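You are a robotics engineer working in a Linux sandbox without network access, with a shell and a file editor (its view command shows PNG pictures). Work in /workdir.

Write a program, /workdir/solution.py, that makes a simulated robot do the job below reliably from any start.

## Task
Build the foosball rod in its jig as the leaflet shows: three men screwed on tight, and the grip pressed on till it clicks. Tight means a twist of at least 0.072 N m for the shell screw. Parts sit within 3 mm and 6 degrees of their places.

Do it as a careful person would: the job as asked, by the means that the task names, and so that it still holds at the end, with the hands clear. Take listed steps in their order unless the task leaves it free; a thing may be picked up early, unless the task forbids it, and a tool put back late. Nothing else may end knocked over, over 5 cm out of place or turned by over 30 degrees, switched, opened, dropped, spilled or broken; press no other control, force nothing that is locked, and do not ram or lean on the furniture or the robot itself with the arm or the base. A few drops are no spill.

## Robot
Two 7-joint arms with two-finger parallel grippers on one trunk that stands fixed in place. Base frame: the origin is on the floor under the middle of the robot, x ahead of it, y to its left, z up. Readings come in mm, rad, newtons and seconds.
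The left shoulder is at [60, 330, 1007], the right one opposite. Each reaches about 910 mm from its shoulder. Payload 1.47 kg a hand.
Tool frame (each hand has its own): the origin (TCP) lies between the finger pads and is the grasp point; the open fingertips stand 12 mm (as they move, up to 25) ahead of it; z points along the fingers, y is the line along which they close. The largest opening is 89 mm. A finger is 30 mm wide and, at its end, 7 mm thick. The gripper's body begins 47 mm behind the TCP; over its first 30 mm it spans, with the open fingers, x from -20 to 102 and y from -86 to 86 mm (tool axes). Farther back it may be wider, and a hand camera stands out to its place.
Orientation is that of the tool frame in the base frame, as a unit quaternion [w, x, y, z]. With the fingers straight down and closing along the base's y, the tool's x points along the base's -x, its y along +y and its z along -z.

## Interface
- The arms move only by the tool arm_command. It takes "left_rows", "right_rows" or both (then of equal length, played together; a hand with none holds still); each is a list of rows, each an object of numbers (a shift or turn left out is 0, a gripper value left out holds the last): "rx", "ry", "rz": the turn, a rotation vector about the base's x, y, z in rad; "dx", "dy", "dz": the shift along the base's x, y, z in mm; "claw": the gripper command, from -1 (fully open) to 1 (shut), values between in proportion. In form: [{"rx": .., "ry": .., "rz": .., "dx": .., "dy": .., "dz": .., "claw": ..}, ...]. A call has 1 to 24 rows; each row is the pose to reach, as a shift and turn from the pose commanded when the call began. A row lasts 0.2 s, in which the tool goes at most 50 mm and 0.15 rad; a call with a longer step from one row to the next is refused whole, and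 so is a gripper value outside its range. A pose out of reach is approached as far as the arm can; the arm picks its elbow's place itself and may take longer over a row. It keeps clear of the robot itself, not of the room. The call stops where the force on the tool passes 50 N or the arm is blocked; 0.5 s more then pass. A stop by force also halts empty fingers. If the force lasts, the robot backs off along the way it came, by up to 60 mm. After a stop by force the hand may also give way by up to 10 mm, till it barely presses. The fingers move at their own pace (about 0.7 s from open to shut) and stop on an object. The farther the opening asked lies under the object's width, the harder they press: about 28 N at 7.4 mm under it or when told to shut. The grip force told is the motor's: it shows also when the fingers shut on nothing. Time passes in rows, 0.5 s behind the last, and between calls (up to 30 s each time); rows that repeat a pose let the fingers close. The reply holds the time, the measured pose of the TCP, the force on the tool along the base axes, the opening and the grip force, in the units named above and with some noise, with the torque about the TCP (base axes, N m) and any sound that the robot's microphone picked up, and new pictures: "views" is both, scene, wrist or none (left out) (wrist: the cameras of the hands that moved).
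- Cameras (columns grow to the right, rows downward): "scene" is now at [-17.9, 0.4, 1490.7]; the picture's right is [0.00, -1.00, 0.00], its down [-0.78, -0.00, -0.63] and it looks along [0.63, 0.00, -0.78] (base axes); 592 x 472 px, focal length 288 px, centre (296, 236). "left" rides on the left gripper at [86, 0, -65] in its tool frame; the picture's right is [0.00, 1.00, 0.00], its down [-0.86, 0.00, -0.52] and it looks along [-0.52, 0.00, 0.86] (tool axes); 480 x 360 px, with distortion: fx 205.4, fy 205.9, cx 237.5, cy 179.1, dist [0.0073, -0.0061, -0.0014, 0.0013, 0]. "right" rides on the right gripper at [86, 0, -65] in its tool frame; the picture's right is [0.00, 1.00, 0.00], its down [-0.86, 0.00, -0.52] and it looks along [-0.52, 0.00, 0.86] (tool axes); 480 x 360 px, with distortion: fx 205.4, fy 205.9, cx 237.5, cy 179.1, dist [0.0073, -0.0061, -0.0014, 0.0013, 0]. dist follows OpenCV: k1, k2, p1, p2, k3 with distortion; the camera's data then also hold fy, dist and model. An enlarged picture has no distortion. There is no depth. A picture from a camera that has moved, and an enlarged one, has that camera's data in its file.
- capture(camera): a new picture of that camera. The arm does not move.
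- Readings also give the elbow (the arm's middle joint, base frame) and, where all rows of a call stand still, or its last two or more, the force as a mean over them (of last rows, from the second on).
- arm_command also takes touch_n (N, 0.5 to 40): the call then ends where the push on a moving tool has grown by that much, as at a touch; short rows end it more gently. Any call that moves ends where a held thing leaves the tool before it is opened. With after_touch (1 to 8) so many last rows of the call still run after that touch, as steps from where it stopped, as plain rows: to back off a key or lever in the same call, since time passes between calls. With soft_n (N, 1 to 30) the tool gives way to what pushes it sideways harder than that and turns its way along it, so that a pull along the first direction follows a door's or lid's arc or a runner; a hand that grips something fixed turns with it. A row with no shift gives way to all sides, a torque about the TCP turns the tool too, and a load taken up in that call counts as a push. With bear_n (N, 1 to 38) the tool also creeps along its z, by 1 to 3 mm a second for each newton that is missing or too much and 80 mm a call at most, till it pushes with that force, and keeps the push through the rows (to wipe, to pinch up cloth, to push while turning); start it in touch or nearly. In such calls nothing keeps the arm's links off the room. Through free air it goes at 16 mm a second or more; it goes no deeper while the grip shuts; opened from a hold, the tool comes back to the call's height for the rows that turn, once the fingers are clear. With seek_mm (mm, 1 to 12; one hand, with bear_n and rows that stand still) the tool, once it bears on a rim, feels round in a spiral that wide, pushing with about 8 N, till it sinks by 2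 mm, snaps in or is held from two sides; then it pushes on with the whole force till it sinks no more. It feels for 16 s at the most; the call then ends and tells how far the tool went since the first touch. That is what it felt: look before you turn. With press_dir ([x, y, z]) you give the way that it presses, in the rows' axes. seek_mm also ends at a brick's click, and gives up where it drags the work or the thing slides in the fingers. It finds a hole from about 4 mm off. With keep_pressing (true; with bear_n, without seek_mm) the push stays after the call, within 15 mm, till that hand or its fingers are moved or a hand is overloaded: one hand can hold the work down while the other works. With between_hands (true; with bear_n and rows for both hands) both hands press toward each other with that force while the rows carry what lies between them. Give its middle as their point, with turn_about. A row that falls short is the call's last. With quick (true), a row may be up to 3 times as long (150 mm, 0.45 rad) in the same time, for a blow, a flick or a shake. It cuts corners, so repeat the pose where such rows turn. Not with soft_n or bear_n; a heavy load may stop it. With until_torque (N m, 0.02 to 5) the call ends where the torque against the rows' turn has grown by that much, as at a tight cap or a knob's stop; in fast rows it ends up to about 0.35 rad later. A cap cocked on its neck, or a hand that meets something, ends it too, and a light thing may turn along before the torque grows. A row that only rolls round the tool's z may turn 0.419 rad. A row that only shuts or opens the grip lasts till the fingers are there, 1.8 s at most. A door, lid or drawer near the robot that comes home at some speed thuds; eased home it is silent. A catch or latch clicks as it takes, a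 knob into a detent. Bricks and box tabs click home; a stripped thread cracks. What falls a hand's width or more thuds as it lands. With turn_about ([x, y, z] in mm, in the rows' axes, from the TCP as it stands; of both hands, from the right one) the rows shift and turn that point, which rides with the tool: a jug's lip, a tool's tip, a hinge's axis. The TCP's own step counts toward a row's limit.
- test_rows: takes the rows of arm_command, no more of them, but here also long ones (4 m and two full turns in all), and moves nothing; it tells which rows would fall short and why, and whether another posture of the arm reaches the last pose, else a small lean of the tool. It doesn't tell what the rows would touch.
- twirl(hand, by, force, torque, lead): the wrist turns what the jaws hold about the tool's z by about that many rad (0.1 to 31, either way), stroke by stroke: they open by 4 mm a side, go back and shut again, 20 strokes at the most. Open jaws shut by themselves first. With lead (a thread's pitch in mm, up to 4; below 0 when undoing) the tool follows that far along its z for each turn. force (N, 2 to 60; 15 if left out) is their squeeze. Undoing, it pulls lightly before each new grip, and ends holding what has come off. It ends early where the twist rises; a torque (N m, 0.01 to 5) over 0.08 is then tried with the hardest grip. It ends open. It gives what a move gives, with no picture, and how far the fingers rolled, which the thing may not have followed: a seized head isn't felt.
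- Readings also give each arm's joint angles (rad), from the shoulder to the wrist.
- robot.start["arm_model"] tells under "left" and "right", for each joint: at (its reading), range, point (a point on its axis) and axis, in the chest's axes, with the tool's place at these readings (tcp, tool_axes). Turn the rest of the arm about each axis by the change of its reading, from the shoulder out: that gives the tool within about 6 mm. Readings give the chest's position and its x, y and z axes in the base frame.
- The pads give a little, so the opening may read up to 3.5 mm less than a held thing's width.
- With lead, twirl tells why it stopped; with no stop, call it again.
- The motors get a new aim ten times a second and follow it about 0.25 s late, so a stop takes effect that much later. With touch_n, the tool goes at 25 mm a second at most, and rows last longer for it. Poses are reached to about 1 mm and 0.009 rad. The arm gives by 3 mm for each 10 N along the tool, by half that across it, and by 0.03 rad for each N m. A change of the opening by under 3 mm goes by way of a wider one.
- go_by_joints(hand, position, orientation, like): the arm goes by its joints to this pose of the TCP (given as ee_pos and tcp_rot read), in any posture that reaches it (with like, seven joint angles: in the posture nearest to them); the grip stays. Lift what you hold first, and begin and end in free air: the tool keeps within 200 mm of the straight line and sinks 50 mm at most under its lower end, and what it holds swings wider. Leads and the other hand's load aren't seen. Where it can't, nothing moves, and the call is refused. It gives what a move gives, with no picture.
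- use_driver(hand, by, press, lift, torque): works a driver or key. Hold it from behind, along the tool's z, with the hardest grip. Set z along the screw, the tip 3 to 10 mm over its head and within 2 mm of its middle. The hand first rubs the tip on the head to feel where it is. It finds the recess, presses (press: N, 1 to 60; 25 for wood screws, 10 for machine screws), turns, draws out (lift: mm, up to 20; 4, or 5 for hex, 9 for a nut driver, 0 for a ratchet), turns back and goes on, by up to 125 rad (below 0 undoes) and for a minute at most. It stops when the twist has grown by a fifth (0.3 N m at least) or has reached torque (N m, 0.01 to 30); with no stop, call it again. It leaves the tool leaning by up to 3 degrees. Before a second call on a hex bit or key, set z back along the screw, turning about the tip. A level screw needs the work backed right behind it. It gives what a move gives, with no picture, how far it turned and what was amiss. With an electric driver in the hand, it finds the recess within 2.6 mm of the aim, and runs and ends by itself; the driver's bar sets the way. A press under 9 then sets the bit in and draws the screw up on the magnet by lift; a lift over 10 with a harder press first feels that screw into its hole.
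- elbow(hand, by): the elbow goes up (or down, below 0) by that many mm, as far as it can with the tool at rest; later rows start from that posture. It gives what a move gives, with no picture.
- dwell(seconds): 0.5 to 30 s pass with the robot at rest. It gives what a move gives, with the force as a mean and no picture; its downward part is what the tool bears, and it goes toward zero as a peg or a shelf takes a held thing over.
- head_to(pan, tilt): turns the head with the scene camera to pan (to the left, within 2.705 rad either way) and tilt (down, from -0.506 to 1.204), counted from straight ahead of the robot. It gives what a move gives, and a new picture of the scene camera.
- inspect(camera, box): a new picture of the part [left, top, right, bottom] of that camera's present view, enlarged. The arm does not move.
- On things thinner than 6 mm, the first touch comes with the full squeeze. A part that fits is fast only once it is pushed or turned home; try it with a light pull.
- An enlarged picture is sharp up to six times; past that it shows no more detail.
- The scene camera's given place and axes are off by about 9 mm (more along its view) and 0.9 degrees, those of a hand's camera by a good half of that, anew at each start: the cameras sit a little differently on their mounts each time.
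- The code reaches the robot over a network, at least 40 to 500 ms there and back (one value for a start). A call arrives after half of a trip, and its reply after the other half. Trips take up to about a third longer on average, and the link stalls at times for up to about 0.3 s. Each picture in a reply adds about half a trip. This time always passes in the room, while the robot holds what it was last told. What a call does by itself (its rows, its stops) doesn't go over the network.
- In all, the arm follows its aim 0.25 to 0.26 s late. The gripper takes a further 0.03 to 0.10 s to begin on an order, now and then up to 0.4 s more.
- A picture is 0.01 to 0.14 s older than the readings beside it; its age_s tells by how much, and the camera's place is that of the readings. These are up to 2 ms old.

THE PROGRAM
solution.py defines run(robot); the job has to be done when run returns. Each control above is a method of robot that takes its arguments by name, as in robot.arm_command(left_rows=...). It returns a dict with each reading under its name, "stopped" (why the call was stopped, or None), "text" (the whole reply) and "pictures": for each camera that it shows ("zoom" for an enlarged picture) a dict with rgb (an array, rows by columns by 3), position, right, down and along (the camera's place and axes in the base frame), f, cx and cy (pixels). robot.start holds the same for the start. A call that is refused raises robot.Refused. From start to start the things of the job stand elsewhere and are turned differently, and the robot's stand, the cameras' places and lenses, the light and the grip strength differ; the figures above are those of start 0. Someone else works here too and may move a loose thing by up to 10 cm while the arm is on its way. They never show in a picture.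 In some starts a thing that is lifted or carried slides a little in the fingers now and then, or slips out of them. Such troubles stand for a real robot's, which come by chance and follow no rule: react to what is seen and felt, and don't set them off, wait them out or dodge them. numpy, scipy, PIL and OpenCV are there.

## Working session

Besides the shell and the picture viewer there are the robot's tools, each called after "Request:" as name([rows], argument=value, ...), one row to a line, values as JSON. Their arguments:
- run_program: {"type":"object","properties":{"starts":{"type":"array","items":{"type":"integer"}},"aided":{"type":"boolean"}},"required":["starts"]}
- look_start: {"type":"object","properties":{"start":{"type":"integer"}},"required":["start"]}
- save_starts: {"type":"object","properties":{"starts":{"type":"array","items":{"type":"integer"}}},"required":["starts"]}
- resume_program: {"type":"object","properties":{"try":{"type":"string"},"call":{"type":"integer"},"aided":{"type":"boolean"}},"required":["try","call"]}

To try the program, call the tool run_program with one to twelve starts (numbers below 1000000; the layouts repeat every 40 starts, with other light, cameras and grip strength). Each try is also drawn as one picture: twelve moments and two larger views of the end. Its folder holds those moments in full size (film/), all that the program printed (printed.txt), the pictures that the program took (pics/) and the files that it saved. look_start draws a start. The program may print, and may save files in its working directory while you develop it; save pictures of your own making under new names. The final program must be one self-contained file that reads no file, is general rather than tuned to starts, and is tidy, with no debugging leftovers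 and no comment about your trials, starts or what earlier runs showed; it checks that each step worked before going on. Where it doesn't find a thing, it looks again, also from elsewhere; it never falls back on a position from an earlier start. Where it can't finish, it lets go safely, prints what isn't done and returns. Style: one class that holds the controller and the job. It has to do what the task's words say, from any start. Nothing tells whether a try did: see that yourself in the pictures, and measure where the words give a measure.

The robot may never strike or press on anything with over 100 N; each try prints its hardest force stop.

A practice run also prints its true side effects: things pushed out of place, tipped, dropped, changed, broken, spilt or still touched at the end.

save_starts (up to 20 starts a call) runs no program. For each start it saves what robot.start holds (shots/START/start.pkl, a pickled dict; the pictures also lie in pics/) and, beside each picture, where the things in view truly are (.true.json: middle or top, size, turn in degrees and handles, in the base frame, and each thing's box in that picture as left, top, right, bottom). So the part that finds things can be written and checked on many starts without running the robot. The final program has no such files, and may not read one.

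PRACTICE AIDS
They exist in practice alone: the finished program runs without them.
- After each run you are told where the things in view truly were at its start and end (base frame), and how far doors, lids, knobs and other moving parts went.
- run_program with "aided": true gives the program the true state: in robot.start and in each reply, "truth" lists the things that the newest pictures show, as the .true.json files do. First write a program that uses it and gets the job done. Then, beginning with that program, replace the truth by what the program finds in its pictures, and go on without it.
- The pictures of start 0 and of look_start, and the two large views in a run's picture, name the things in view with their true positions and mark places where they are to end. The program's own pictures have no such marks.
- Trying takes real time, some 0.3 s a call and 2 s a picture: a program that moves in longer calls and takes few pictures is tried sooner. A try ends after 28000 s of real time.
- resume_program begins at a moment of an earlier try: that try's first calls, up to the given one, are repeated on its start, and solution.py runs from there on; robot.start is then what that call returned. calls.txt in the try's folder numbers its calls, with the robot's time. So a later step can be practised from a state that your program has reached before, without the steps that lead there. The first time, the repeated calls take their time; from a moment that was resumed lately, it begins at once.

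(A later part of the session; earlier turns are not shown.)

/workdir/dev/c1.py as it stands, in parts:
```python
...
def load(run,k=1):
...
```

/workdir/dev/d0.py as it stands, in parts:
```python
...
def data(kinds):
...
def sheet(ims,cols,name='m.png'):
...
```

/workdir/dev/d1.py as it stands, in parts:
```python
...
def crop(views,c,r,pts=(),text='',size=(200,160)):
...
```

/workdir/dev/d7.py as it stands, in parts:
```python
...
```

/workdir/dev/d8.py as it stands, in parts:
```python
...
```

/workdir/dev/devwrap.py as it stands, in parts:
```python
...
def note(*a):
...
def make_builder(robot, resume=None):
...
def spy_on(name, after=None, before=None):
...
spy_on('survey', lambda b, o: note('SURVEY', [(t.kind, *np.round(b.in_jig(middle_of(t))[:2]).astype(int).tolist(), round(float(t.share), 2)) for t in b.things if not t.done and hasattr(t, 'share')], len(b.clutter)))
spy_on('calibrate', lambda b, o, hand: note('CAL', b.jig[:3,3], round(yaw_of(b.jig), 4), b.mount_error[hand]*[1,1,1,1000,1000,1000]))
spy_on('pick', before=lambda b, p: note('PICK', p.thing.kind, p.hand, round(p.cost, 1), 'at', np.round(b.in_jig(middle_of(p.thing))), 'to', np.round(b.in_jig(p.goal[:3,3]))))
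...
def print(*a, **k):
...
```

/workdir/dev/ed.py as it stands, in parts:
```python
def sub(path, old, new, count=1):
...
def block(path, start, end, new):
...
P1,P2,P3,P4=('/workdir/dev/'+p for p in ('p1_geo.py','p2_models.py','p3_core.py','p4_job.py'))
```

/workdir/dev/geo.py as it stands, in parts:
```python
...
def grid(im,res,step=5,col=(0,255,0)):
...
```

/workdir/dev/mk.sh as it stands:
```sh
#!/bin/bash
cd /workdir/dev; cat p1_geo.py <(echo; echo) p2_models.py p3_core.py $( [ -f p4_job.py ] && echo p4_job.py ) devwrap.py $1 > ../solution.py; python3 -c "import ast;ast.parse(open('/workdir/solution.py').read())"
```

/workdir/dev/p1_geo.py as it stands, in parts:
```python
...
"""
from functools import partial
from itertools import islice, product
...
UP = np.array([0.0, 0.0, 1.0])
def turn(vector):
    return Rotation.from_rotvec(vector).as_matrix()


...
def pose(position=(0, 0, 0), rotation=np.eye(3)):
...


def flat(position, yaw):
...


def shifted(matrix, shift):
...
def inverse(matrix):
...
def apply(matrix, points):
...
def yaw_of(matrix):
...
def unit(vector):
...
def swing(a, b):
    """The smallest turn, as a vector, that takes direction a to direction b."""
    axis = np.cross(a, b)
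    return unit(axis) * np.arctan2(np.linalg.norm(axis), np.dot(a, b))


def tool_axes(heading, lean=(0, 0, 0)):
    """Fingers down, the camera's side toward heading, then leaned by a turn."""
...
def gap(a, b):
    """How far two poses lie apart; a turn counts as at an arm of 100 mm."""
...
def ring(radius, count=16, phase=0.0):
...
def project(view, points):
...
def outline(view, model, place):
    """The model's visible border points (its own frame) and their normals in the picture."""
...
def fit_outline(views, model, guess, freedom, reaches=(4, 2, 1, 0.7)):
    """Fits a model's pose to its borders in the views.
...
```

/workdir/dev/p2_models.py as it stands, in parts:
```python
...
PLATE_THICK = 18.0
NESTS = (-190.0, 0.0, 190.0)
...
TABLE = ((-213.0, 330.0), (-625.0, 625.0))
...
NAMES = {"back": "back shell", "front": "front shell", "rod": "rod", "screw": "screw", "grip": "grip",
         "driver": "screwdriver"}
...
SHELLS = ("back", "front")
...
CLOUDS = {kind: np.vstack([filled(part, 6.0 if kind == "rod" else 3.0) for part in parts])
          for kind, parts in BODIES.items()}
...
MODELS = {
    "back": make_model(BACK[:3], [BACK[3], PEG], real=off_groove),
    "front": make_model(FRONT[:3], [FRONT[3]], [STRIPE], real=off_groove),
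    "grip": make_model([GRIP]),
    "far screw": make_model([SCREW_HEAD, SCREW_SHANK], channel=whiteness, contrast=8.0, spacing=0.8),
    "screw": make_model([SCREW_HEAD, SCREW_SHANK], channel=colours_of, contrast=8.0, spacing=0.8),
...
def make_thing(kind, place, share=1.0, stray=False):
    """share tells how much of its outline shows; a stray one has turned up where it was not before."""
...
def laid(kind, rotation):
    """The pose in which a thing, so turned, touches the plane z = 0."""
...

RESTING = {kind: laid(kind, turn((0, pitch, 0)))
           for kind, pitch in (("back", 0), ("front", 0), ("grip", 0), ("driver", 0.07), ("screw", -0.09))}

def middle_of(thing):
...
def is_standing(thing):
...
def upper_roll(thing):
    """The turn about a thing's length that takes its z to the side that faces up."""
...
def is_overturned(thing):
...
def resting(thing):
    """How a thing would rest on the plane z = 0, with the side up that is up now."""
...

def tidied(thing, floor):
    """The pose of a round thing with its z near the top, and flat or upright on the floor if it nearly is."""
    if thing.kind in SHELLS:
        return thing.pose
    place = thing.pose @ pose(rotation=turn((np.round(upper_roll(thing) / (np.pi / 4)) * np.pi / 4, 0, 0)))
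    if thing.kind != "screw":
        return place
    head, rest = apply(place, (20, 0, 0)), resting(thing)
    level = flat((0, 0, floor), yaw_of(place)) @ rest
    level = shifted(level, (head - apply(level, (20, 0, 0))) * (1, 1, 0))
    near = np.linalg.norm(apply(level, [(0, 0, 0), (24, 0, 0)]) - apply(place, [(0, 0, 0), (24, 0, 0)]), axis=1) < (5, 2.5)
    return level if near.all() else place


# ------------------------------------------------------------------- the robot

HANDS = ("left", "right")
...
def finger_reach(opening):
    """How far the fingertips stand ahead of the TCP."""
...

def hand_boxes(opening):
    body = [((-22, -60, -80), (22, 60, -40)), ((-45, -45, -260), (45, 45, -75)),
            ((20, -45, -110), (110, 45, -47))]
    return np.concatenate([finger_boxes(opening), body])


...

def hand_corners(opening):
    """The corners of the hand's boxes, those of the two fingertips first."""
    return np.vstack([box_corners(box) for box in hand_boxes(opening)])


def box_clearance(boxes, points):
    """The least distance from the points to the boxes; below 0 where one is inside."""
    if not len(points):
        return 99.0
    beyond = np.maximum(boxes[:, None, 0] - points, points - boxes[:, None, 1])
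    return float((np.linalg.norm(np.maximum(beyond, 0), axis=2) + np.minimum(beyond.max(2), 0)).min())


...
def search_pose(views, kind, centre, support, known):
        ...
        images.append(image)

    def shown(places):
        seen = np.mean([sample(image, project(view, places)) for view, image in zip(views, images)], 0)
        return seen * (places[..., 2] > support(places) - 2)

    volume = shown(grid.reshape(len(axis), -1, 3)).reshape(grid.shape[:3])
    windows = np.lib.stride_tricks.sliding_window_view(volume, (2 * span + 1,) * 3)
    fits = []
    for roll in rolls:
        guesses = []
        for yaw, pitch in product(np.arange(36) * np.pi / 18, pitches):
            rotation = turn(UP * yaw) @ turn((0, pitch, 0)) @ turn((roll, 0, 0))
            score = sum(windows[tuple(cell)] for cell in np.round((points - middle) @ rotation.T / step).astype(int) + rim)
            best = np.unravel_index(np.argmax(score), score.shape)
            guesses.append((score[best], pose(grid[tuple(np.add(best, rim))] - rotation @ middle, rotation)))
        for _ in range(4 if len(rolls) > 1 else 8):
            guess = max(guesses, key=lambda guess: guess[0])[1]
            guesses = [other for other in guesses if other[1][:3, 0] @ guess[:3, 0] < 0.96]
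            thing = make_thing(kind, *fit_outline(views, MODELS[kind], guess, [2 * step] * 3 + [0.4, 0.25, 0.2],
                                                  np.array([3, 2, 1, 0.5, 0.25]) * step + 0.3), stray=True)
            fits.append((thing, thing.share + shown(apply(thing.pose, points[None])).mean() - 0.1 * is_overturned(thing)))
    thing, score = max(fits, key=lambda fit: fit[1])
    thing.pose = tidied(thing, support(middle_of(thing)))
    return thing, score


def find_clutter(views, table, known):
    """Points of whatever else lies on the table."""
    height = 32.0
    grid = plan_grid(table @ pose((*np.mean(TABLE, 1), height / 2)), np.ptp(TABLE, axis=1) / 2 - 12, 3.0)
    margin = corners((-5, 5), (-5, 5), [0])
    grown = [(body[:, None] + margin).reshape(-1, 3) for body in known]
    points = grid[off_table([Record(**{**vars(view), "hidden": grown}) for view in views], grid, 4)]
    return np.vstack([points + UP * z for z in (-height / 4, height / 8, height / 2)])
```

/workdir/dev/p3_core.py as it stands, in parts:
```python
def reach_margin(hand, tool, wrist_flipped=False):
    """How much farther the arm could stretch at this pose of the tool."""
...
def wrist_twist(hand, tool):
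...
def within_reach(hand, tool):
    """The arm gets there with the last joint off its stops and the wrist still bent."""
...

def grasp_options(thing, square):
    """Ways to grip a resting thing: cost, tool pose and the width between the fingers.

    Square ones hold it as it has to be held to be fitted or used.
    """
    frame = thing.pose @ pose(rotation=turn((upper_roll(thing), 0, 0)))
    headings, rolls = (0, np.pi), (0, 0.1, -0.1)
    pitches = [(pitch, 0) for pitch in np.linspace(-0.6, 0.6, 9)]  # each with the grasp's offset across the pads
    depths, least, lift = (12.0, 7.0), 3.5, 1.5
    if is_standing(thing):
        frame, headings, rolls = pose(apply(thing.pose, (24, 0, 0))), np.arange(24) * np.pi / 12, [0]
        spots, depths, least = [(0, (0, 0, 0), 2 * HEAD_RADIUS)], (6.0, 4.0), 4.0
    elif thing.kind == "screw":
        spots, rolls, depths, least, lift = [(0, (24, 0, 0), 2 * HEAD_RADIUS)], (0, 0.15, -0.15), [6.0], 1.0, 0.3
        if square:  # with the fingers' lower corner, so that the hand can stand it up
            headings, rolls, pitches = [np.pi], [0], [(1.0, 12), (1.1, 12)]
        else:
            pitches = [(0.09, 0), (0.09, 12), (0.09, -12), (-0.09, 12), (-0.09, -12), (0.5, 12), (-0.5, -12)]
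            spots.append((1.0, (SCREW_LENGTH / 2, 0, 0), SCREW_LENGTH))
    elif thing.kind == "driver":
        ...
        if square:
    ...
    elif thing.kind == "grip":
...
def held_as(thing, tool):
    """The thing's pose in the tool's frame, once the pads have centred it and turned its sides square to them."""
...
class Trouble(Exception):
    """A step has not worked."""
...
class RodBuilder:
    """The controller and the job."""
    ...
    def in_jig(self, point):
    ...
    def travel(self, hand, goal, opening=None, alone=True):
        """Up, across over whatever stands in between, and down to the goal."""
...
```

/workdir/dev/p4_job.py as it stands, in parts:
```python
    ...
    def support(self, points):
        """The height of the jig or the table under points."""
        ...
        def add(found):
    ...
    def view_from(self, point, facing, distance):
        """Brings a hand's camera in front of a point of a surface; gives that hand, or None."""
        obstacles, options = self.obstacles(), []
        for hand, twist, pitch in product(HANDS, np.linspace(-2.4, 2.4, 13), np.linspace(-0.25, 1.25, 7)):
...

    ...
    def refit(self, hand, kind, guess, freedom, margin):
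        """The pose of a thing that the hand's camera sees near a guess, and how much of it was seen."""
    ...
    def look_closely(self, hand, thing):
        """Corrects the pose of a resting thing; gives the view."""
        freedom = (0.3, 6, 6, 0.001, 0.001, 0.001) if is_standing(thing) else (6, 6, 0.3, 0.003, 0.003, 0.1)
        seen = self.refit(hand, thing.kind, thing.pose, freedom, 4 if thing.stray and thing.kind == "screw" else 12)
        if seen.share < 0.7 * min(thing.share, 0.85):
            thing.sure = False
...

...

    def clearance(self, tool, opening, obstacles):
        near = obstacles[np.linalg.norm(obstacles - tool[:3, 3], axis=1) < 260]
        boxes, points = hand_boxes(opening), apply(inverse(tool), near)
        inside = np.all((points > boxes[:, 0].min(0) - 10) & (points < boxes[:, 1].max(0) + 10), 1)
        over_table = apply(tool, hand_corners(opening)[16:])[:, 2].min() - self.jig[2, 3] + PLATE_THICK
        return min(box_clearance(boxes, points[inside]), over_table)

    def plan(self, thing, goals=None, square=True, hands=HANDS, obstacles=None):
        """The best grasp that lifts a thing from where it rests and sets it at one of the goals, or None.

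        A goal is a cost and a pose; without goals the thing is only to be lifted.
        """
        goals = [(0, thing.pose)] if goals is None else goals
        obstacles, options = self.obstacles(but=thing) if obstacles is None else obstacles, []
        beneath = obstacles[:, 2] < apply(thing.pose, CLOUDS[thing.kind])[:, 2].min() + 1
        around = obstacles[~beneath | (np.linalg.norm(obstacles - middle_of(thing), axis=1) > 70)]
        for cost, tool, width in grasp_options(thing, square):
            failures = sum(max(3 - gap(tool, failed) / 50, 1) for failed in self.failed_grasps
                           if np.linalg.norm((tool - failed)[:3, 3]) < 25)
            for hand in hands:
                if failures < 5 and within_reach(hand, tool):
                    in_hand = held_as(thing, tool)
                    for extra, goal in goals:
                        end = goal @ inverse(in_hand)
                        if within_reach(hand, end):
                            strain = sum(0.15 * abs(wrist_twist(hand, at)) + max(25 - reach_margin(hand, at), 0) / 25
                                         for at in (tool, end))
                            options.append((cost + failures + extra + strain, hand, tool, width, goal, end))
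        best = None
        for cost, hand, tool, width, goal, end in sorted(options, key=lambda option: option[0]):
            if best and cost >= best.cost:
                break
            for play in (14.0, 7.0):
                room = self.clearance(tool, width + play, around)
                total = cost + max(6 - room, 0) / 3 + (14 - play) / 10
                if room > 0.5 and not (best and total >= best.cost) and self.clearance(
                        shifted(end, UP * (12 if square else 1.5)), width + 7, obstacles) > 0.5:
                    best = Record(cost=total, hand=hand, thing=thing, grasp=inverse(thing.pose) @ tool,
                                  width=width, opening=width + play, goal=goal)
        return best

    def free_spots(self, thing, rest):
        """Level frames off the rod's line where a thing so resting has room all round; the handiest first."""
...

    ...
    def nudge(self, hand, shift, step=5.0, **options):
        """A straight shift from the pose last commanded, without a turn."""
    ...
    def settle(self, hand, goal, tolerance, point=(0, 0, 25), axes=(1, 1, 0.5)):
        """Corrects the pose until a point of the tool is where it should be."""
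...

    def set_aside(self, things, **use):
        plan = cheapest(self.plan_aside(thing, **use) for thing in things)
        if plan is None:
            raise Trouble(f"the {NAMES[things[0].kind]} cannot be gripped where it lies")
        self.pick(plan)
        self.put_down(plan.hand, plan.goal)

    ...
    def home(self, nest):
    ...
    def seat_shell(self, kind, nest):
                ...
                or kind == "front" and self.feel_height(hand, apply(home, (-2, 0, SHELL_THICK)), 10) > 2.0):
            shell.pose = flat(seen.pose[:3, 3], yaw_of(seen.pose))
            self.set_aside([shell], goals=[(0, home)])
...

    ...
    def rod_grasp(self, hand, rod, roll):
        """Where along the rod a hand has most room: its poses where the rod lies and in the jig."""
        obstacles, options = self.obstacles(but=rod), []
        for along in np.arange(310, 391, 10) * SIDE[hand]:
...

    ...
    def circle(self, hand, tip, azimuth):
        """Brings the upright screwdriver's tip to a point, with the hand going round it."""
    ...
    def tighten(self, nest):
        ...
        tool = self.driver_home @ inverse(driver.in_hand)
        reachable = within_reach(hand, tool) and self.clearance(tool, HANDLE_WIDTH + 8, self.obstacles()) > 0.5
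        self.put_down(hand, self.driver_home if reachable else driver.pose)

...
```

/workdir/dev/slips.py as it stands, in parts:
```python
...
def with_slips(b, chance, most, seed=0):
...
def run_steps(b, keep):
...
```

```bash
cd /workdir/dev && cat ed.py && cat > e8.py <<'EOF'
from ed import *
sub(P1, '''    return Rotation.from_rotvec(vector).as_matrix()''', '''    return cv2.Rodrigues(np.array(vector, float))[0]''')
sub(P1, '''    axis = np.cross(a, b)
    return unit(axis) * np.arctan2(np.linalg.norm(axis), np.dot(a, b))''',
'''    axis = np.array([a[1] * b[2] - a[2] * b[1], a[2] * b[0] - a[0] * b[2], a[0] * b[1] - a[1] * b[0]])
    return unit(axis) * np.arctan2(np.linalg.norm(axis), np.dot(a, b))''')
sub(P1, 'from functools import partial', 'from functools import lru_cache, partial')
sub(P2, 'def hand_boxes(opening):', '@lru_cache\ndef hand_boxes(opening):')
sub(P2, 'def hand_corners(opening):', '@lru_cache\ndef hand_corners(opening):')
sub(P3, '''def grasp_options(thing, square):''', '''def strain(hand, tool):
    return 0.15 * abs(wrist_twist(hand, tool)) + max(25 - reach_margin(hand, tool), 0) / 25


def grasp_options(thing, square):''')
block(P4, '    def clearance(self, tool, opening, obstacles):', '    def free_spots(', '''    def clearance(self, tool, opening, obstacles):
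        """How far the hand at a pose keeps off the table and off a tree of points."""
        over_table = apply(tool, hand_corners(opening)[16:])[:, 2].min() - self.jig[2, 3] + PLATE_THICK
        boxes, room = hand_boxes(opening), over_table
        for group in (boxes[:2], boxes[2:6], boxes[6:]):
            if room > 0:
                low, high = group[:, 0].min(0) - 10, group[:, 1].max(0) + 10
                near = obstacles.query_ball_point(apply(tool, (low + high) / 2), np.linalg.norm(high - low) / 2)
                points = apply(inverse(tool), obstacles.data[near])
                room = min(room, box_clearance(group, points[np.all((points > low) & (points < high), 1)]))
        return room

    def plan(self, thing, goals=None, square=True, hands=HANDS, obstacles=None):
        """The best grasp that lifts a thing from where it rests and sets it at one of the goals, or None.

        A goal is a cost and a pose; without goals the thing is only to be lifted.
        """
        points = self.obstacles(but=thing) if obstacles is None else obstacles
        beneath = points[:, 2] < apply(thing.pose, CLOUDS[thing.kind])[:, 2].min() + 1
        around = tree_of(points[~beneath | (np.linalg.norm(points - middle_of(thing), axis=1) > 70)])
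        obstacles, best = tree_of(points), None
        for cost, tool, width in sorted(grasp_options(thing, square), key=lambda option: option[0]):
            failures = sum(max(3 - gap(tool, failed) / 50, 1) for failed in self.failed_grasps
                           if np.linalg.norm((tool - failed)[:3, 3]) < 25)
            able = [hand for hand in hands if within_reach(hand, tool)]
            if failures >= 5 or not able or best and cost + failures >= best.cost:
                continue
            rooms = {play: self.clearance(tool, width + play, around) for play in (14.0, 7.0)}
            tightness, play = min(((max(6 - room, 0) / 3 + (14 - play) / 10, play)
                                   for play, room in rooms.items() if room > 0.5), default=(0, None))
            if play is None:
                continue
            in_hand = held_as(thing, tool)
            ends = [(extra, goal, goal @ inverse(in_hand)) for extra, goal in ([(0, thing.pose)] if goals is None else goals)]
            options = [(cost + failures + tightness + extra + strain(hand, tool) + strain(hand, end), hand, goal, end)
                       for extra, goal, end in ends if end[2, 2] < -0.2 for hand in able if within_reach(hand, end)]
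            for total, hand, goal, end in sorted(options, key=lambda option: option[0]):
                if not (best and total >= best.cost) and (goals is None or self.clearance(
                        shifted(end, UP * (12 if square else 1.5)), width + 7, obstacles) > 0.5):
                    best = Record(cost=total, hand=hand, thing=thing, grasp=inverse(thing.pose) @ tool,
                                  width=width, opening=width + play, goal=goal)
        return best

''')
sub(P2, 'def box_clearance(', '''def tree_of(points):
    return cKDTree(points, balanced_tree=False, compact_nodes=False)


def box_clearance(''')
sub(P4, 'obstacles, options = self.obstacles(), []', 'obstacles, options = tree_of(self.obstacles()), []')
sub(P4, 'obstacles, options = self.obstacles(but=rod), []', 'obstacles, options = tree_of(self.obstacles(but=rod)), []')
sub(P4, 'HANDLE_WIDTH + 8, self.obstacles())', 'HANDLE_WIDTH + 8, tree_of(self.obstacles()))')
EOF
python3 e8.py && timeout 500 python3 d8.py | awk '{t=$NF; sub("s","",t); if (t>1.5 || /STUCK|LIFT/) print}'
```

```text
def sub(path, old, new, count=1):
    s=open(path).read()
    assert s.count(old)>=1, (path, old)
    assert count!=1 or s.count(old)==1, ('many', old)
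    open(path,'w').write(s.replace(old,new))
def block(path, start, end, new):
    s=open(path).read()
    i=s.index(start); j=s.index(end,i) if end else len(s)
    open(path,'w').write(s[:i]+new+s[j:])
P1,P2,P3,P4=('/workdir/dev/'+p for p in ('p1_geo.py','p2_models.py','p3_core.py','p4_job.py'))
40.318 screw  [ 38. 260. -10.] tilt 24 STUCK None 0.1s
41.154 screw  [-115.   87.  -14.] tilt 5 STUCK None 0.1s
42.283 front  [  37. -341.  -13.] tilt 0 LIFTABLE None 10.3s
47.307 front OVER [-104. -295.  -11.] tilt 179 aside 2.7 6.0s
48.219 front OVER [-120. -245.  -11.] tilt 179 aside 4.4 8.1s
52.298 front OVER [-181. -146.   -3.] tilt 47 STUCK None 0.7s
```

```bash
cd /workdir/dev && cat > d9.py <<'EOF'
from d1 import *
D={d.tag:d for d in data(['screw','front'])}
C=dict(pickle.load(open('cases.pkl','rb'))); ims=[]
for tag in sys.argv[1:]:
    d=D[tag]; b=RodBuilder.__new__(RodBuilder); b.__dict__.update(C[tag]); t=b.things[-1]; c=middle_of(t)
    v=d.close[0]; pts=apply(t.pose,outline(v,MODELS[t.kind],t.pose)[0])
    ims.append(crop([v],c,50 if t.kind=='screw' else 90,pts,tag,(300,260)))
    v=d.close[-1]; pts=apply(t.pose,outline(v,MODELS[t.kind],t.pose)[0])
    ims.append(crop([v],c,50 if t.kind=='screw' else 90,pts,tag,(300,260)))
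    im=np.zeros((260,300,3),np.uint8)
    for P,col in ((b.obstacles(but=t),0),(apply(t.pose,CLOUDS[t.kind]),1)):
        for p in sorted(P[np.abs(P-c)[:,:2].max(1)<110].tolist(),key=lambda p:p[2]):
            q=(np.array(p)-c)*1.5; h=int(np.clip((p[2]-738)*5+40,40,255))
            cv2.circle(im,(int(150-q[1]),int(130-q[0])),1,(0,255,0) if col else (h,h,h),-1)
    ims.append(im)
sheet(ims,6)
EOF
python3 d9.py 40.318 41.154 42.283 52.298 47.247 43.255
```

```text
(no output)
```

View /workdir/dev/m.png

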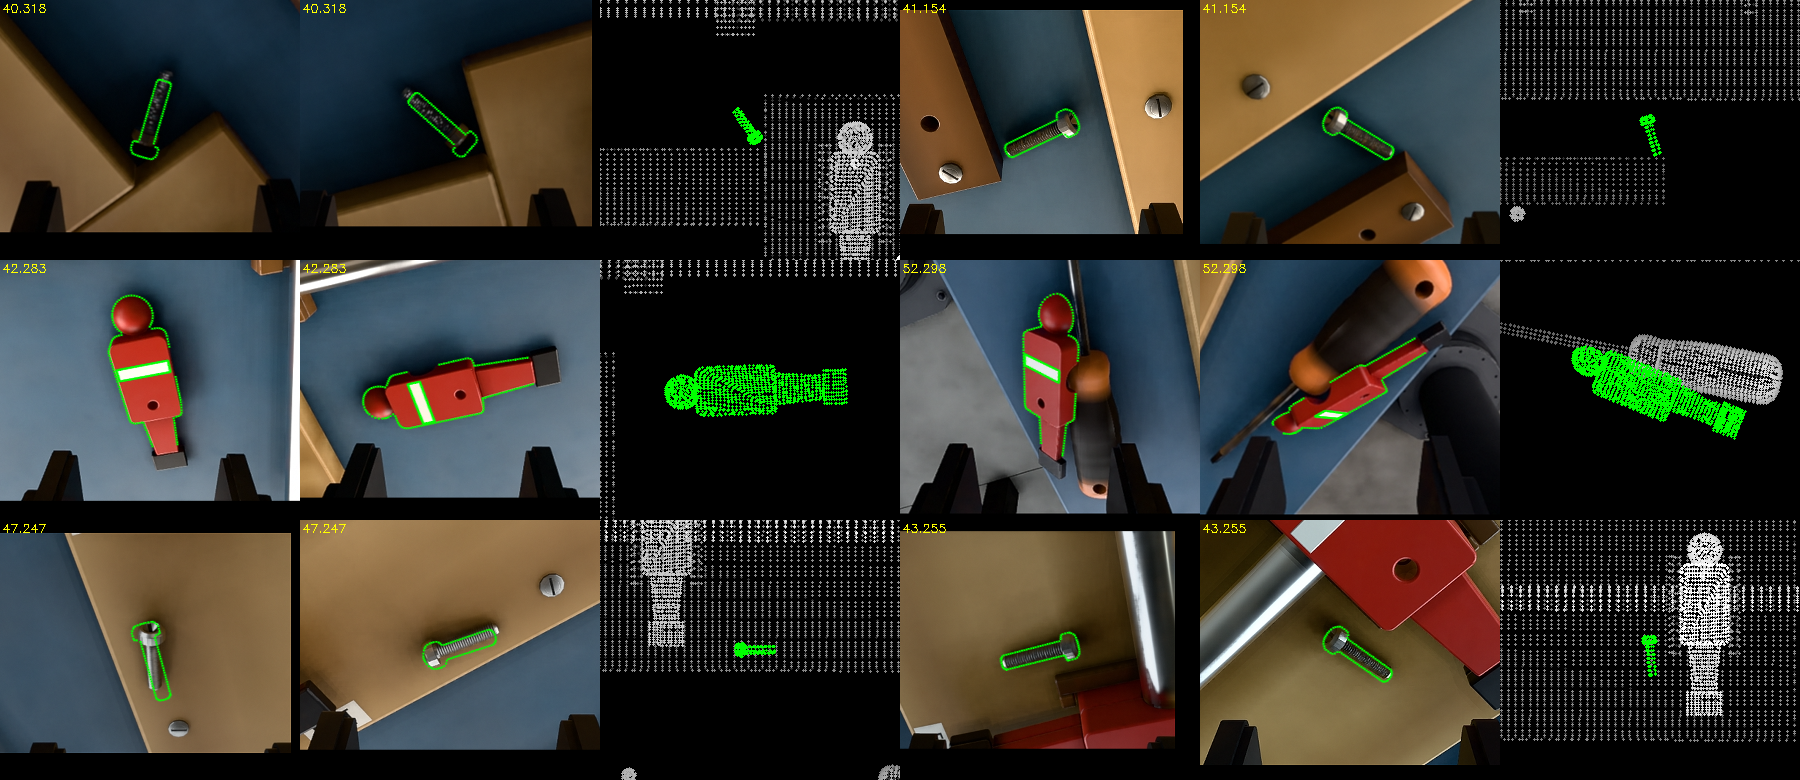

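```bash
cd /workdir/dev && cat > d10.py <<'EOF'
from d1 import *
C=dict(pickle.load(open('cases.pkl','rb')))
b=RodBuilder.__new__(RodBuilder); b.__dict__.update(C['42.283']); t=b.things[-1]
print(b.jig[:3,3],middle_of(t),[(o.kind,o.done,b.in_jig(middle_of(o)).round()) for o in b.things if not o.done])
p=b.plan(t,square=False); print(p.cost,p.hand,p.grasp, reach_margin(p.hand,t.pose@p.grasp))
free=[n for n in NESTS if not any(o.done and o.kind==t.kind and abs(b.in_jig(o.pose[:3,3])[1]-n)<20 for o in b.things)]; print(free)
ob=b.obstacles(but=t); n=0
for spot in b.free_spots(t,resting(t)):
    q=b.plan(make_thing('front',spot@resting(t)),obstacles=ob,goals=[(0,b.home(free[0]))])
    if q:
        r=b.plan(t,[(0,spot@resting(t))],False); n+=1
        print(b.in_jig(spot[:3,3]).round(),round(yaw_of(spot),1),q.hand,round(q.cost,1),r and round(r.cost,1))
        if n>25: break
EOF
python3 d10.py
```

```text
[ 643.47 -129.56  758.13] [ 681.07 -470.49  744.92] [('rod', False, array([121.,  25.,   2.])), ('driver', False, array([-159., -113.,   -2.])), ('screw', False, array([-181.,  116.,   -1.])), ('screw', False, array([ 86., -11.,  -1.])), ('back', False, array([-59., 286.,  -4.])), ('front', False, array([ -3., -21.,  17.])), ('screw', False, array([  43., -216.,    4.])), ('front', False, array([-135., -223.,    2.])), ('grip', False, array([ -77., -188.,   17.])), ('front', False, array([  37., -341.,  -13.]))]
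0.41925398710192563 right [[-1.    0.   -0.   -5.  ]
 [ 0.    1.   -0.    0.  ]
 [-0.    0.   -1.   26.29]
 [ 0.    0.    0.    1.  ]] 78.99022784764486
[-190.0, 0.0, 190.0]
```

```bash
cd /workdir/dev && cat > e9.py <<'EOF'
from ed import *
block(P2, 'def tidied(thing, floor):', '# ------------------------------------------------------------------- the robot', '''def rolled_up(thing):
    """A thing's pose, with its z near the top if it is round."""
    roll = 0 if thing.kind in SHELLS else np.round(upper_roll(thing) / (np.pi / 4)) * np.pi / 4
    return thing.pose @ pose(rotation=turn((roll, 0, 0)))


def come_to_rest(screw, floor):
    """The pose near a screw's in which it lies or stands on a level floor."""
    level = flat((0, 0, floor), yaw_of(screw.pose)) @ resting(screw)
    return shifted(level, (middle_of(screw) - middle_of(make_thing("screw", level))) * (1, 1, 0))


''')
block(P2, '    fits = []\n    for roll in rolls:', 'def find_clutter', '''    fits = []

    def fit(guess, freedom, bonus=0.0):
        reaches = np.array([3, 2, 1, 0.5, 0.25]) * step + 0.3
        thing = make_thing(kind, *fit_outline(views, MODELS[kind], guess, freedom, reaches), stray=True)
        thing.pose = rolled_up(thing)
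        fits.append((thing, thing.share + shown(apply(thing.pose, points[None])).mean() + bonus - 0.1 * is_overturned(thing)))

    for roll in rolls:
        guesses = []
        for yaw, pitch in product(np.arange(36) * np.pi / 18, pitches):
            rotation = turn(UP * yaw) @ turn((0, pitch, 0)) @ turn((roll, 0, 0))
            score = sum(windows[tuple(cell)] for cell in np.round((points - middle) @ rotation.T / step).astype(int) + rim)
            best = np.unravel_index(np.argmax(score), score.shape)
            guesses.append((score[best], pose(grid[tuple(np.add(best, rim))] - rotation @ middle, rotation)))
        for _ in range(4 if len(rolls) > 1 else 8):
            guess = max(guesses, key=lambda guess: guess[0])[1]
            guesses = [other for other in guesses if other[1][:3, 0] @ guess[:3, 0] < 0.96]
            fit(guess, [2 * step] * 3 + [0.4, 0.25, 0.2])
    for screw, _ in list(fits) if kind == "screw" else []:
        fit(come_to_rest(screw, support(middle_of(screw))), level_freedom(screw, 3.0), 0.15)
    return max(fits, key=lambda fit: fit[1])


''')
sub(P2, 'def rolled_up(thing):', '''def level_freedom(thing, shift):
    """How freely the pose of a thing is fitted that may have slid and turned on its floor."""
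    return (0.1, shift, shift, 0.001, 0.001, 0.001) if is_standing(thing) else (shift, shift, 0.1, 0.003, 0.003, 0.1)


def rolled_up(thing):''')
sub(P4, '''        freedom = (0.3, 6, 6, 0.001, 0.001, 0.001) if is_standing(thing) else (6, 6, 0.3, 0.003, 0.003, 0.1)
        seen = self.refit(hand, thing.kind, thing.pose, freedom, 4 if thing.stray and thing.kind == "screw" else 12)
''', '''        margin = 4 if thing.stray and thing.kind == "screw" else 12
        seen = self.refit(hand, thing.kind, thing.pose, level_freedom(thing, 6.0), margin)
''')
sub(P2, '(0.1, shift, shift, 0.001, 0.001, 0.001) if is_standing(thing) else (shift, shift, 0.1, 0.003, 0.003, 0.1)',
 '(0.2, shift, shift, 0.001, 0.001, 0.001) if is_standing(thing) else (shift, shift, 0.2, 0.003, 0.003, 0.1)')
sub(P3, '''            pitches = [(0.09, 0), (0.09, 12), (0.09, -12), (-0.09, 12), (-0.09, -12), (0.5, 12), (-0.5, -12)]
''', '''            headings = np.add.outer(headings, (0, 0.3, -0.3)).ravel()
            pitches = [(0.09, 0), (0.09, 12), (0.09, -12), (-0.09, 12), (-0.09, -12), (0.5, 12), (-0.5, -12)]
''')
sub(P4, 'if end[2, 2] < -0.2 for hand', 'for hand')
EOF
python3 e9.py && timeout 550 python3 d7.py | grep ' s '
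```

```text
40.209 s 1.62 0.67 [-0.7 -0.7  0.5] 0 0.0
40.318 s 1.54 0.61 [-0.4 -0.7  1. ] 84 85.0
41.154 s 1.83 0.7 [-0.9 -0.1  0.7] 83 85.0
41.278 s 1.69 0.62 [-0.2  0.4  0.4] 84 85.0
42.199 s 1.58 0.8 [ 0.7 -0.   0.3] 84 81.0
42.315 s 1.92 0.82 [-0.1  0.3  0. ] 0 0.0
42.347 s 1.94 0.84 [0.7 0.6 0. ] 0 0.0
43.224 s 1.71 0.85 [-0.1 -0.  -0.3] 0 0.0
43.255 s 1.76 0.79 [-0.7  0.3  0.3] 84 85.0
43.319 s 1.98 0.9 [-0.1  0.6  0. ] 0 0.0
44.202 s 1.95 0.87 [-0.2 -0.4  0.3] 0 0.0
44.234 s 1.95 0.82 [0.1 0.4 0.2] 0 0.0
44.293 s 1.71 0.88 [-0.2  0.2 -0.1] 0 0.0
45.200 s 1.88 0.77 [0.5 0.4 0.7] 83 85.0
45.306 s 2.05 0.92 [0.1 0.4 0.2] 0 0.0
45.337 s 1.53 0.53 [ 0.9 -0.   0.8] 84 85.0
46.265 s 1.52 0.65 [ 0.5 -0.3  0.3] 84 85.0
46.297 s 1.93 0.87 [ 0.5 -0.1 -0.2] 0 0.0
46.357 s 1.81 0.71 [ 0.2 -0.5  0.3] 84 85.0
47.247 s 1.42 0.42 [-1.9 -0.6  0.5] 84 85.0
47.275 s 1.44 0.64 [-0.3 -0.3  0.8] 84 85.0
47.340 s 1.97 0.87 [-0.5 -0.4  0.3] 0 0.0
48.192 s 1.56 0.65 [-0.7  0.3  0.4] 84 85.0
48.312 s 1.73 0.62 [-0.5 -0.1  0.2] 84 85.0
48.344 s 1.69 0.68 [-0.3 -0.2  0.1] 84 85.0
49.189 s 1.28 0.59 [-0.5  0.8  0.2] 47 42.0
49.306 s 2.07 0.93 [ 0.3  0.  -0.1] 0 0.0
52.209 s 1.96 0.89 [ 0.4 -0.5  0.3] 0 0.0
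52.240 s 1.68 0.62 [-0.2  0.9  0.4] 83 85.0
```

```bash
cd /workdir/dev && cat > e10.py <<'EOF'
from ed import *
sub(P2, '''RESTING = {kind: laid(kind, turn((0, pitch, 0)))
           for kind, pitch in (("back", 0), ("front", 0), ("grip", 0), ("driver", 0.07), ("screw", -0.09))}''',
'''RESTING = {"screw": pose(UP * 1.7, turn((0, -0.11, 0))), "driver": laid("driver", turn((0, 0.07, 0))),
           **{kind: laid(kind, np.eye(3)) for kind in (*SHELLS, "grip")}}''')
sub(P4, '''            raise Trouble(f"the {NAMES[things[0].kind]} cannot be gripped where it lies")
''', '''            self.drag(things[0])
            raise Trouble(f"the {NAMES[things[0].kind]} could not be gripped where it lay")
''')
sub(P4, '''    def set_aside(self, things, **use):''', '''    def drag(self, thing):
        """Draws a hemmed-in thing toward free room, with a corner of the shut fingers."""
        points, cloud = self.obstacles(but=thing), apply(thing.pose, CLOUDS[thing.kind])
        walls, obstacles = tree_of(points[points[:, 2] > cloud[:, 2].min() + 2, :2]), tree_of(points)
        spot = cloud[np.argmin(np.linalg.norm(cloud - middle_of(thing) - UP * 30, axis=1))]
        ways = [way for way in np.c_[ring(35, 16), np.zeros(16)] if self.in_jig(cloud + way)[:, 0].min() > TABLE[0][0]]
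        way = max(ways, default=np.zeros(3), key=lambda way: sum(
            np.sqrt(walls.query((cloud + share * way)[:, :2])[0].min()) for share in (0.15, 0.3, 0.6, 1)))
        options = []
        for hand, heading, (pitch, aside) in product(HANDS, np.arange(16) * np.pi / 8, ((0, 0), (0, 10), (0.3, 14))):
            rotation = tool_axes(heading) @ turn((0, pitch, 0))
            tool = pose(spot + rotation @ (aside, 0, -finger_reach(0)), rotation)
            if within_reach(hand, tool) and within_reach(hand, shifted(tool, way)):
                room = min(self.clearance(shifted(tool, share * way), 0, obstacles) for share in (0, 0.5, 1))
                options += [(strain(hand, tool) + aside / 14 - min(room, 5), hand, tool)] * (room > 0.5)
        if options:
            _, hand, tool = min(options, key=lambda option: option[0])
            thing.sure = False
            self.travel(hand, shifted(tool, UP * 20), 0)
            self.settle(hand, shifted(tool, UP * 20), 0.8)
            self.nudge(hand, -UP * 26, step=2, touch_n=3)
            self.nudge(hand, way, step=3, bear_n=4, press_dir=[0, 0, -1], touch_n=8)
            self.nudge(hand, UP * 40, step=10)

    def set_aside(self, things, **use):''')
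sub(P4, 'shell.pose = flat(seen.pose[:3, 3], yaw_of(seen.pose))', 'shell.pose, shell.share = seen.pose, seen.share')
sub(P4, 'shell.pose, shell.share = seen.pose, seen.share', 'shell.pose = seen.pose')
sub('devwrap.py', "spy_on('calibrate',", '''_sp = search_pose
def search_pose(views, kind, centre, support, known):
    t0 = time.time(); thing, score = _sp(views, kind, centre, support, known); b = support.__self__
    note('SEARCH', kind, 'at', b.in_jig(centre).round(), 'score', round(score, 2), 'share', round(thing.share, 2), 'found', b.in_jig(middle_of(thing)).round(1), 'x', (b.jig[:3,:3].T @ thing.pose[:3,0]).round(2), 'zz', round(thing.pose[2,2], 2), f'{time.time()-t0:.0f}s')
    ims = []
    for v in views:
        im = v.rgb.copy()
        for p in project(v, apply(thing.pose, outline(v, MODELS[kind], thing.pose)[0])): cv2.circle(im, tuple(np.round(p*16).astype(int)), 12, (0,255,0), -1, cv2.LINE_AA, 4)
        ims.append(cv2.resize(im, (320, 240), interpolation=cv2.INTER_AREA))
    im = np.hstack(ims + [ims[0]*0]*(3-len(ims))); cv2.putText(im, f'{b.robot.n} {kind} {score:.2f}', (2,14), 0, 0.5, (255,255,0), 1)
    cv2.imwrite(f'search_{b.robot.n:04d}_{kind}.jpg', im[..., ::-1])
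    pickle.dump((views, kind, centre, b.jig, known), open(f'search_{b.robot.n:04d}_{kind}.pkl', 'wb'))
    return thing, score
spy_on('drag', before=lambda b, t: note('DRAG', t.kind, b.in_jig(middle_of(t)).round()))
spy_on('turn_over', before=lambda b, t: note('TURNOVER', t.kind, b.in_jig(middle_of(t)).round()))
spy_on('calibrate',''')
EOF
python3 e10.py && cat lg.py && cat slips.py > x18.py && cat >> x18.py <<'EOF'
ATTEMPTS = 5
def run(robot):
    b = make_builder(robot)
    with_slips(b, {'back': 0.6, 'front': 0.6, 'screw': 0.9, 'grip': 1.0}, 1, 1)
    run_steps(b, lambda n: not any(w in n for w in ('running', 'tighten')))
EOF
./mk.sh x18.py && timeout 300 python3 d8.py screw | awk '/STUCK|LIFT|aside/'
```

```text
import sys,re,glob
# lg.py RUN [from to [brief]]
for f in sorted(glob.glob(f'/workdir/runs/{sys.argv[1]}*/log.txt')):
  a,b=(int(sys.argv[2]),int(sys.argv[3])) if len(sys.argv)>3 else (0,1e9)
  brief=len(sys.argv)<4 or len(sys.argv)>4
  n=0; print('#####',f)
  for l in open(f):
    m=re.match(r'\s+#(\d+)',l)
    if m: n=int(m.group(1))
    if l.startswith('CHECKPOINT'): n=int(l.split()[1])
    if not a<=n<=b or 'inspect' in l: continue
    if brief and m and not re.search('STOP(?!.*touch)|reach|heard|sound|twirl|seek',l): continue

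    l=re.sub(r"go_by_joints \{'hand': '(\w+)'.*?\}",r'joints',l)
    l=re.sub(r"'turn_about': \[[^\]]*\]",'',l); l=re.sub(r"'press_dir': \[[^\]]*\]",'',l)
    l=l.replace(', ',',').replace('stopped in ','').replace("; the rest was not run",'').replace("; the commanded pose now lies on the row's line,as far along as the tool got",'')
    l=re.sub(r'\s+',' ',l).replace('[ ','[')
    print((l.strip() if m else f'[{n}] '+l.strip())[:400 if 'twirl' in l or 'seek' in l or 'SURVEY' in l else 210])
40.318 screw  [ 40. 262. -14.] tilt 5 STUCK None 0.1s
41.154 screw  [-115.   87.  -14.] tilt 5 STUCK None 0.1s
43.255 screw  [ -34. -154.    4.] tilt 5 aside 9.2 0.5s
45.200 screw  [ 49. 223.   4.] tilt 5 aside 4.8 1.2s
46.357 screw  [  39. -151.    4.] tilt 5 aside 6.2 1.3s
47.275 screw  [-30. 144.   4.] tilt 5 aside 6.4 0.7s
48.192 screw  [29. 56.  4.] tilt 5 aside 4.8 1.5s
48.312 screw  [-138.  246.  -14.] tilt 5 aside 4.2 0.5s
52.240 screw  [34. 62.  4.] tilt 5 aside 6.3 0.4s
```

Request:
run_program(starts=[41,42,43,44], aided=true)

```text
start 41: the program ran to its end; ended at 894 s after 656 calls; force stops 0; side effects: none; picture: runs/039_start41/film.png
truly, at the start (base frame, mm): foosball man back shell middle [586.0, 170.0, 749.0], turned -87.0 degrees; foosball man front shell middle [650.0, -542.0, 746.0], turned -155.0 degrees; foosball man back shell middle [577.0, 257.0, 749.0], turned -89.0 degrees; foosball man front shell middle [554.0, -488.0, 746.0], turned -166.0 degrees; foosball man back shell middle [599.0, 389.0, 749.0], turned -100.0 degrees; foosball man front shell middle [712.0, -643.0, 746.0], turned -88.0 degrees; spare foosball rod middle [814.0, -130.0, 760.0], turned 180.0 degrees; shell screw middle [523.0, 46.0, 753.0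], turned 38.0 degrees; shell screw middle [491.0, -288.0, 753.0], turned 4.0 degrees; shell screw middle [763.0, 228.0, 753.0], turned 118.0 degrees; rod grip middle [745.0, -459.0, 756.0], turned -6.0 degrees; cross screwdriver middle [550.0, -284.0, 755.0], turned 83.0 degrees
truly, at the end (base frame, mm): foosball man back shell middle [676.0, -130.0, 767.0], turned -90.0 degrees; foosball man front shell middle [677.0, -320.0, 777.0], turned -90.0 degrees; foosball man back shell middle [676.0, 60.0, 767.0], turned -90.0 degrees; foosball man front shell middle [676.0, -129.0, 777.0], turned -90.0 degrees; foosball man back shell middle [676.0, -320.0, 767.0], turned -90.0 degrees; foosball man front shell middle [676.0, 61.0, 777.0], turned -90.0 degrees; spare foosball rod middle [694.0, -130.0, 771.0], turned -180.0 degrees; shell screw middle [523.0, 46.0, 753.0], turned 38.0 degrees; shell screw middle [515.0, -206.0, 743.0], turned -122.0 degrees; rod grip middle [611.0, -548.0, 756.0], turned -20.0 degrees
the left back shell: the back shell slipped out of the left hand
the left back shell: the back shell slipped out of the left hand
the middle back shell: the back shell slipped out of the right hand
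the middle back shell: the back shell slipped out of the right hand
the rod: the front shell slipped out of the right hand
the right front shell: the front shell slipped out of the right hand
the left front shell: the front shell slipped out of the right hand
inserting the middle screw: the screw slipped out of the right hand
inserting the middle screw: the screw is not where it was
inserting the middle screw: the screw is not where it was
inserting the middle screw: the screw slipped out of the left hand
inserting the middle screw: the screw is not where it was
Not done: inserting the middle screw; inserting the left screw; inserting the right screw; putting the screwdriver back; the grip

start 42: the program ran to its end; ended at 924 s after 566 calls; force stops 0; side effects: none; picture: runs/039_start42/film.png
truly, at the start (base frame, mm): foosball man back shell middle [520.0, 176.0, 749.0], turned -88.0 degrees; foosball man front shell middle [498.0, -425.0, 746.0], turned 111.0 degrees; foosball man back shell middle [525.0, 234.0, 749.0], turned -90.0 degrees; foosball man front shell middle [517.0, -523.0, 746.0], turned 95.0 degrees; foosball man back shell middle [520.0, 333.0, 749.0], turned 165.0 degrees; foosball man front shell middle [544.0, -645.0, 746.0], turned -108.0 degrees; spare foosball rod middle [764.0, -130.0, 760.0], turned 180.0 degrees; shell screw middle [452.0, -46.0, 753.0], turned -68.0 degrees; shell screw middle [462.0, -14.0, 753.0], turned 54.0 degrees; shell screw middle [727.0, -141.0, 753.0], turned 113.0 degrees; rod grip middle [696.0, -493.0, 756.0], turned -6.0 degrees; cross screwdriver middle [482.0, -206.0, 755.0], turned 94.0 degrees
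truly, at the end (base frame, mm): foosball man back shell middle [626.0, -130.0, 767.0], turned -90.0 degrees; foosball man front shell middle [626.0, -130.0, 777.0], turned -90.0 degrees; foosball man back shell middle [626.0, -320.0, 767.0], turned -90.0 degrees; foosball man front shell middle [626.0, 59.0, 777.0], turned -90.0 degrees; foosball man back shell middle [626.0, 60.0, 767.0], turned -90.0 degrees; foosball man front shell middle [626.0, -320.0, 777.0], turned -90.0 degrees; spare foosball rod middle [644.0, -130.0, 771.0], turned -180.0 degrees; shell screw middle [624.0, -130.0, 780.0], turned -76.0 degrees; shell screw middle [462.0, -14.0, 753.0], turned 54.0 degrees; shell screw middle [727.0, -141.0, 753.0], turned 113.0 degrees; rod grip middle [726.0, -520.0, 756.0], turned -21.0 degrees; leaflet middle [940.0, -46.0, 873.0], turned -80.0 degrees; cross screwdriver middle [482.0, -206.0, 755.0], turned 94.0 degrees
the left back shell: the back shell slipped out of the left hand
the middle back shell: the back shell is not where it was
the middle back shell: the back shell slipped out of the right hand
the right back shell: the back shell slipped out of the left hand
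the rod: the grip slipped out of the right hand
the right front shell: the front shell slipped out of the right hand
the left front shell: the front shell slipped out of the left hand
inserting the middle screw: the screw slipped out of the right hand
Traceback (most recent call last):
  File "solution.py", line 2294, in run_steps
    try: b.run()
         ~~~~~^^
  File "solution.py", line 2124, in run
    while steps and self.attempt(*steps[0]):
                    ~~~~~~~~~~~~^^^^^^^^^^^
  File "solution.py", line 2182, in g
    o = f(b, *a, **k)
  File "solution.py", line 2182, in g
    o = f(b, *a, **k)
  File "solution.py", line 2101, in attempt
    step()
    ~~~~^^
  File "solution.py", line 1875, in insert_screw
    plan = self.fetch("screw", goals=self.screw_goals(nest))
  File "solution.py", line 1680, in fetch
    return self.take([thing for thing in things if thing.stray] or things, **use)
           ~~~~~~~~~^^^^^^^^^^^^^^^^^^^^^^^^^^^^^^^^^^^^^^^^^^^^^^^^^^^^^^^^^^^^^
  File "solution.py", line 1663, in take
    self.set_aside(things, **use)
    ~~~~~~~~~~~~~~^^^^^^^^^^^^^^^
  File "solution.py", line 1651, in set_aside
    self.drag(things[0])
    ~~~~~~~~~^^^^^^^^^^^
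  File "solution.py", line 2182, in g
    o = f(b, *a, **k)
  File "solution.py", line 1638, in drag
    options += [(strain(hand, tool) + aside / 14 - min(room, 5), hand, tool)] * (room > 0.5)
               ~~~~~~~~~~~~~~~~~~~~~~~~~~~~~~~~~~~~~~~~~~~~~~~~~~~~~~~~~~~~~~~^~~~~~~~~~~~~~
TypeError: can't multiply sequence by non-int of type 'numpy.bool'

start 43: the program ran to its end; ended at 979 s after 634 calls; force stops 0; side effects: none; picture: runs/039_start43/film.png
truly, at the start (base frame, mm): foosball man back shell middle [426.0, 368.0, 749.0], turned -79.0 degrees; foosball man front shell middle [455.0, -221.0, 746.0], turned 84.0 degrees; foosball man back shell middle [439.0, 429.0, 749.0], turned -90.0 degrees; foosball man front shell middle [506.0, -308.0, 746.0], turned -86.0 degrees; foosball man back shell middle [431.0, 494.0, 749.0], turned -87.0 degrees; foosball man front shell middle [490.0, -439.0, 746.0], turned 70.0 degrees; spare foosball rod middle [664.0, 70.0, 760.0], turned 180.0 degrees; shell screw middle [471.0, 573.0, 753.0], turned 25.0 degrees; shell screw middle [396.0, -173.0, 753.0], turned -160.0 degrees; shell screw middle [382.0, 101.0, 753.0], turned -129.0 degrees; rod grip middle [736.0, -293.0, 756.0], turned -34.0 degrees; cross screwdriver middle [395.0, -46.0, 755.0], turned 86.0 degrees
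truly, at the end (base frame, mm): foosball man back shell middle [526.0, 70.0, 767.0], turned -90.0 degrees; foosball man front shell middle [526.0, 70.0, 777.0], turned -90.0 degrees; foosball man back shell middle [525.0, -120.0, 767.0], turned -90.0 degrees; foosball man front shell middle [525.0, -120.0, 777.0], turned -90.0 degrees; foosball man back shell middle [526.0, 260.0, 767.0], turned -90.0 degrees; foosball man front shell middle [526.0, 261.0, 777.0], turned -90.0 degrees; spare foosball rod middle [543.0, 70.0, 771.0], turned 180.0 degrees; shell screw middle [524.0, 70.0, 780.0], turned -48.0 degrees; shell screw middle [523.0, -120.0, 784.0], turned -175.0 degrees; rod grip middle [543.0, -375.0, 771.0], turned 180.0 degrees
the right back shell: the back shell slipped out of the left hand
the right back shell: the back shell is not where it was
the middle front shell: the front shell slipped out of the left hand
the left front shell: the front shell slipped out of the right hand
inserting the middle screw: the screw slipped out of the left hand
inserting the right screw: the screw slipped out of the right hand
the grip: the grip slipped out of the right hand
The rod is built.

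start 44: the program ran to its end; ended at 1150 s after 840 calls; force stops 0; side effects: none; picture: runs/039_start44/film.png
truly, at the start (base frame, mm): foosball man back shell middle [455.0, 278.0, 749.0], turned 29.0 degrees; foosball man front shell middle [488.0, -303.0, 746.0], turned 95.0 degrees; foosball man back shell middle [490.0, 384.0, 749.0], turned 94.0 degrees; foosball man front shell middle [467.0, -416.0, 746.0], turned -128.0 degrees; foosball man back shell middle [483.0, 510.0, 749.0], turned -120.0 degrees; foosball man front shell middle [591.0, -598.0, 746.0], turned 38.0 degrees; spare foosball rod middle [714.0, -30.0, 760.0], turned 180.0 degrees; shell screw middle [386.0, 357.0, 753.0], turned 153.0 degrees; shell screw middle [398.0, 109.0, 753.0], turned 54.0 degrees; shell screw middle [672.0, 205.0, 753.0], turned 4.0 degrees; rod grip middle [604.0, -357.0, 756.0], turned -16.0 degrees; cross screwdriver middle [436.0, -81.0, 755.0], turned 79.0 degrees
truly, at the end (base frame, mm): foosball man back shell middle [576.0, -30.0, 767.0], turned -90.0 degrees; foosball man front shell middle [576.0, -30.0, 777.0], turned -90.0 degrees; foosball man back shell middle [576.0, -220.0, 767.0], turned -90.0 degrees; foosball man front shell middle [576.0, -220.0, 777.0], turned -90.0 degrees; foosball man back shell middle [576.0, 160.0, 767.0], turned -90.0 degrees; foosball man front shell middle [576.0, 160.0, 777.0], turned -90.0 degrees; spare foosball rod middle [594.0, -30.0, 771.0], turned -180.0 degrees; shell screw middle [575.0, 160.0, 780.0], turned 124.0 degrees; shell screw middle [574.0, -31.0, 784.0], turned 40.0 degrees; shell screw middle [574.0, -219.0, 784.0], turned -136.0 degrees; rod grip middle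 [594.0, -475.0, 771.0], turned 0.0 degrees
the left back shell: the back shell slipped out of the left hand
the middle back shell: the back shell slipped out of the left hand
the middle back shell: the fingers did not get the back shell
the right back shell: the back shell slipped out of the right hand
the rod: the grip slipped out of the right hand
the right front shell: the front shell slipped out of the right hand
the middle front shell: the front shell slipped out of the right hand
the left front shell: the front shell slipped out of the left hand
inserting the right screw: the screw slipped out of the left hand
inserting the right screw: the screw could not be gripped where it lay
the grip: the grip slipped out of the right hand
The rod is built.
```

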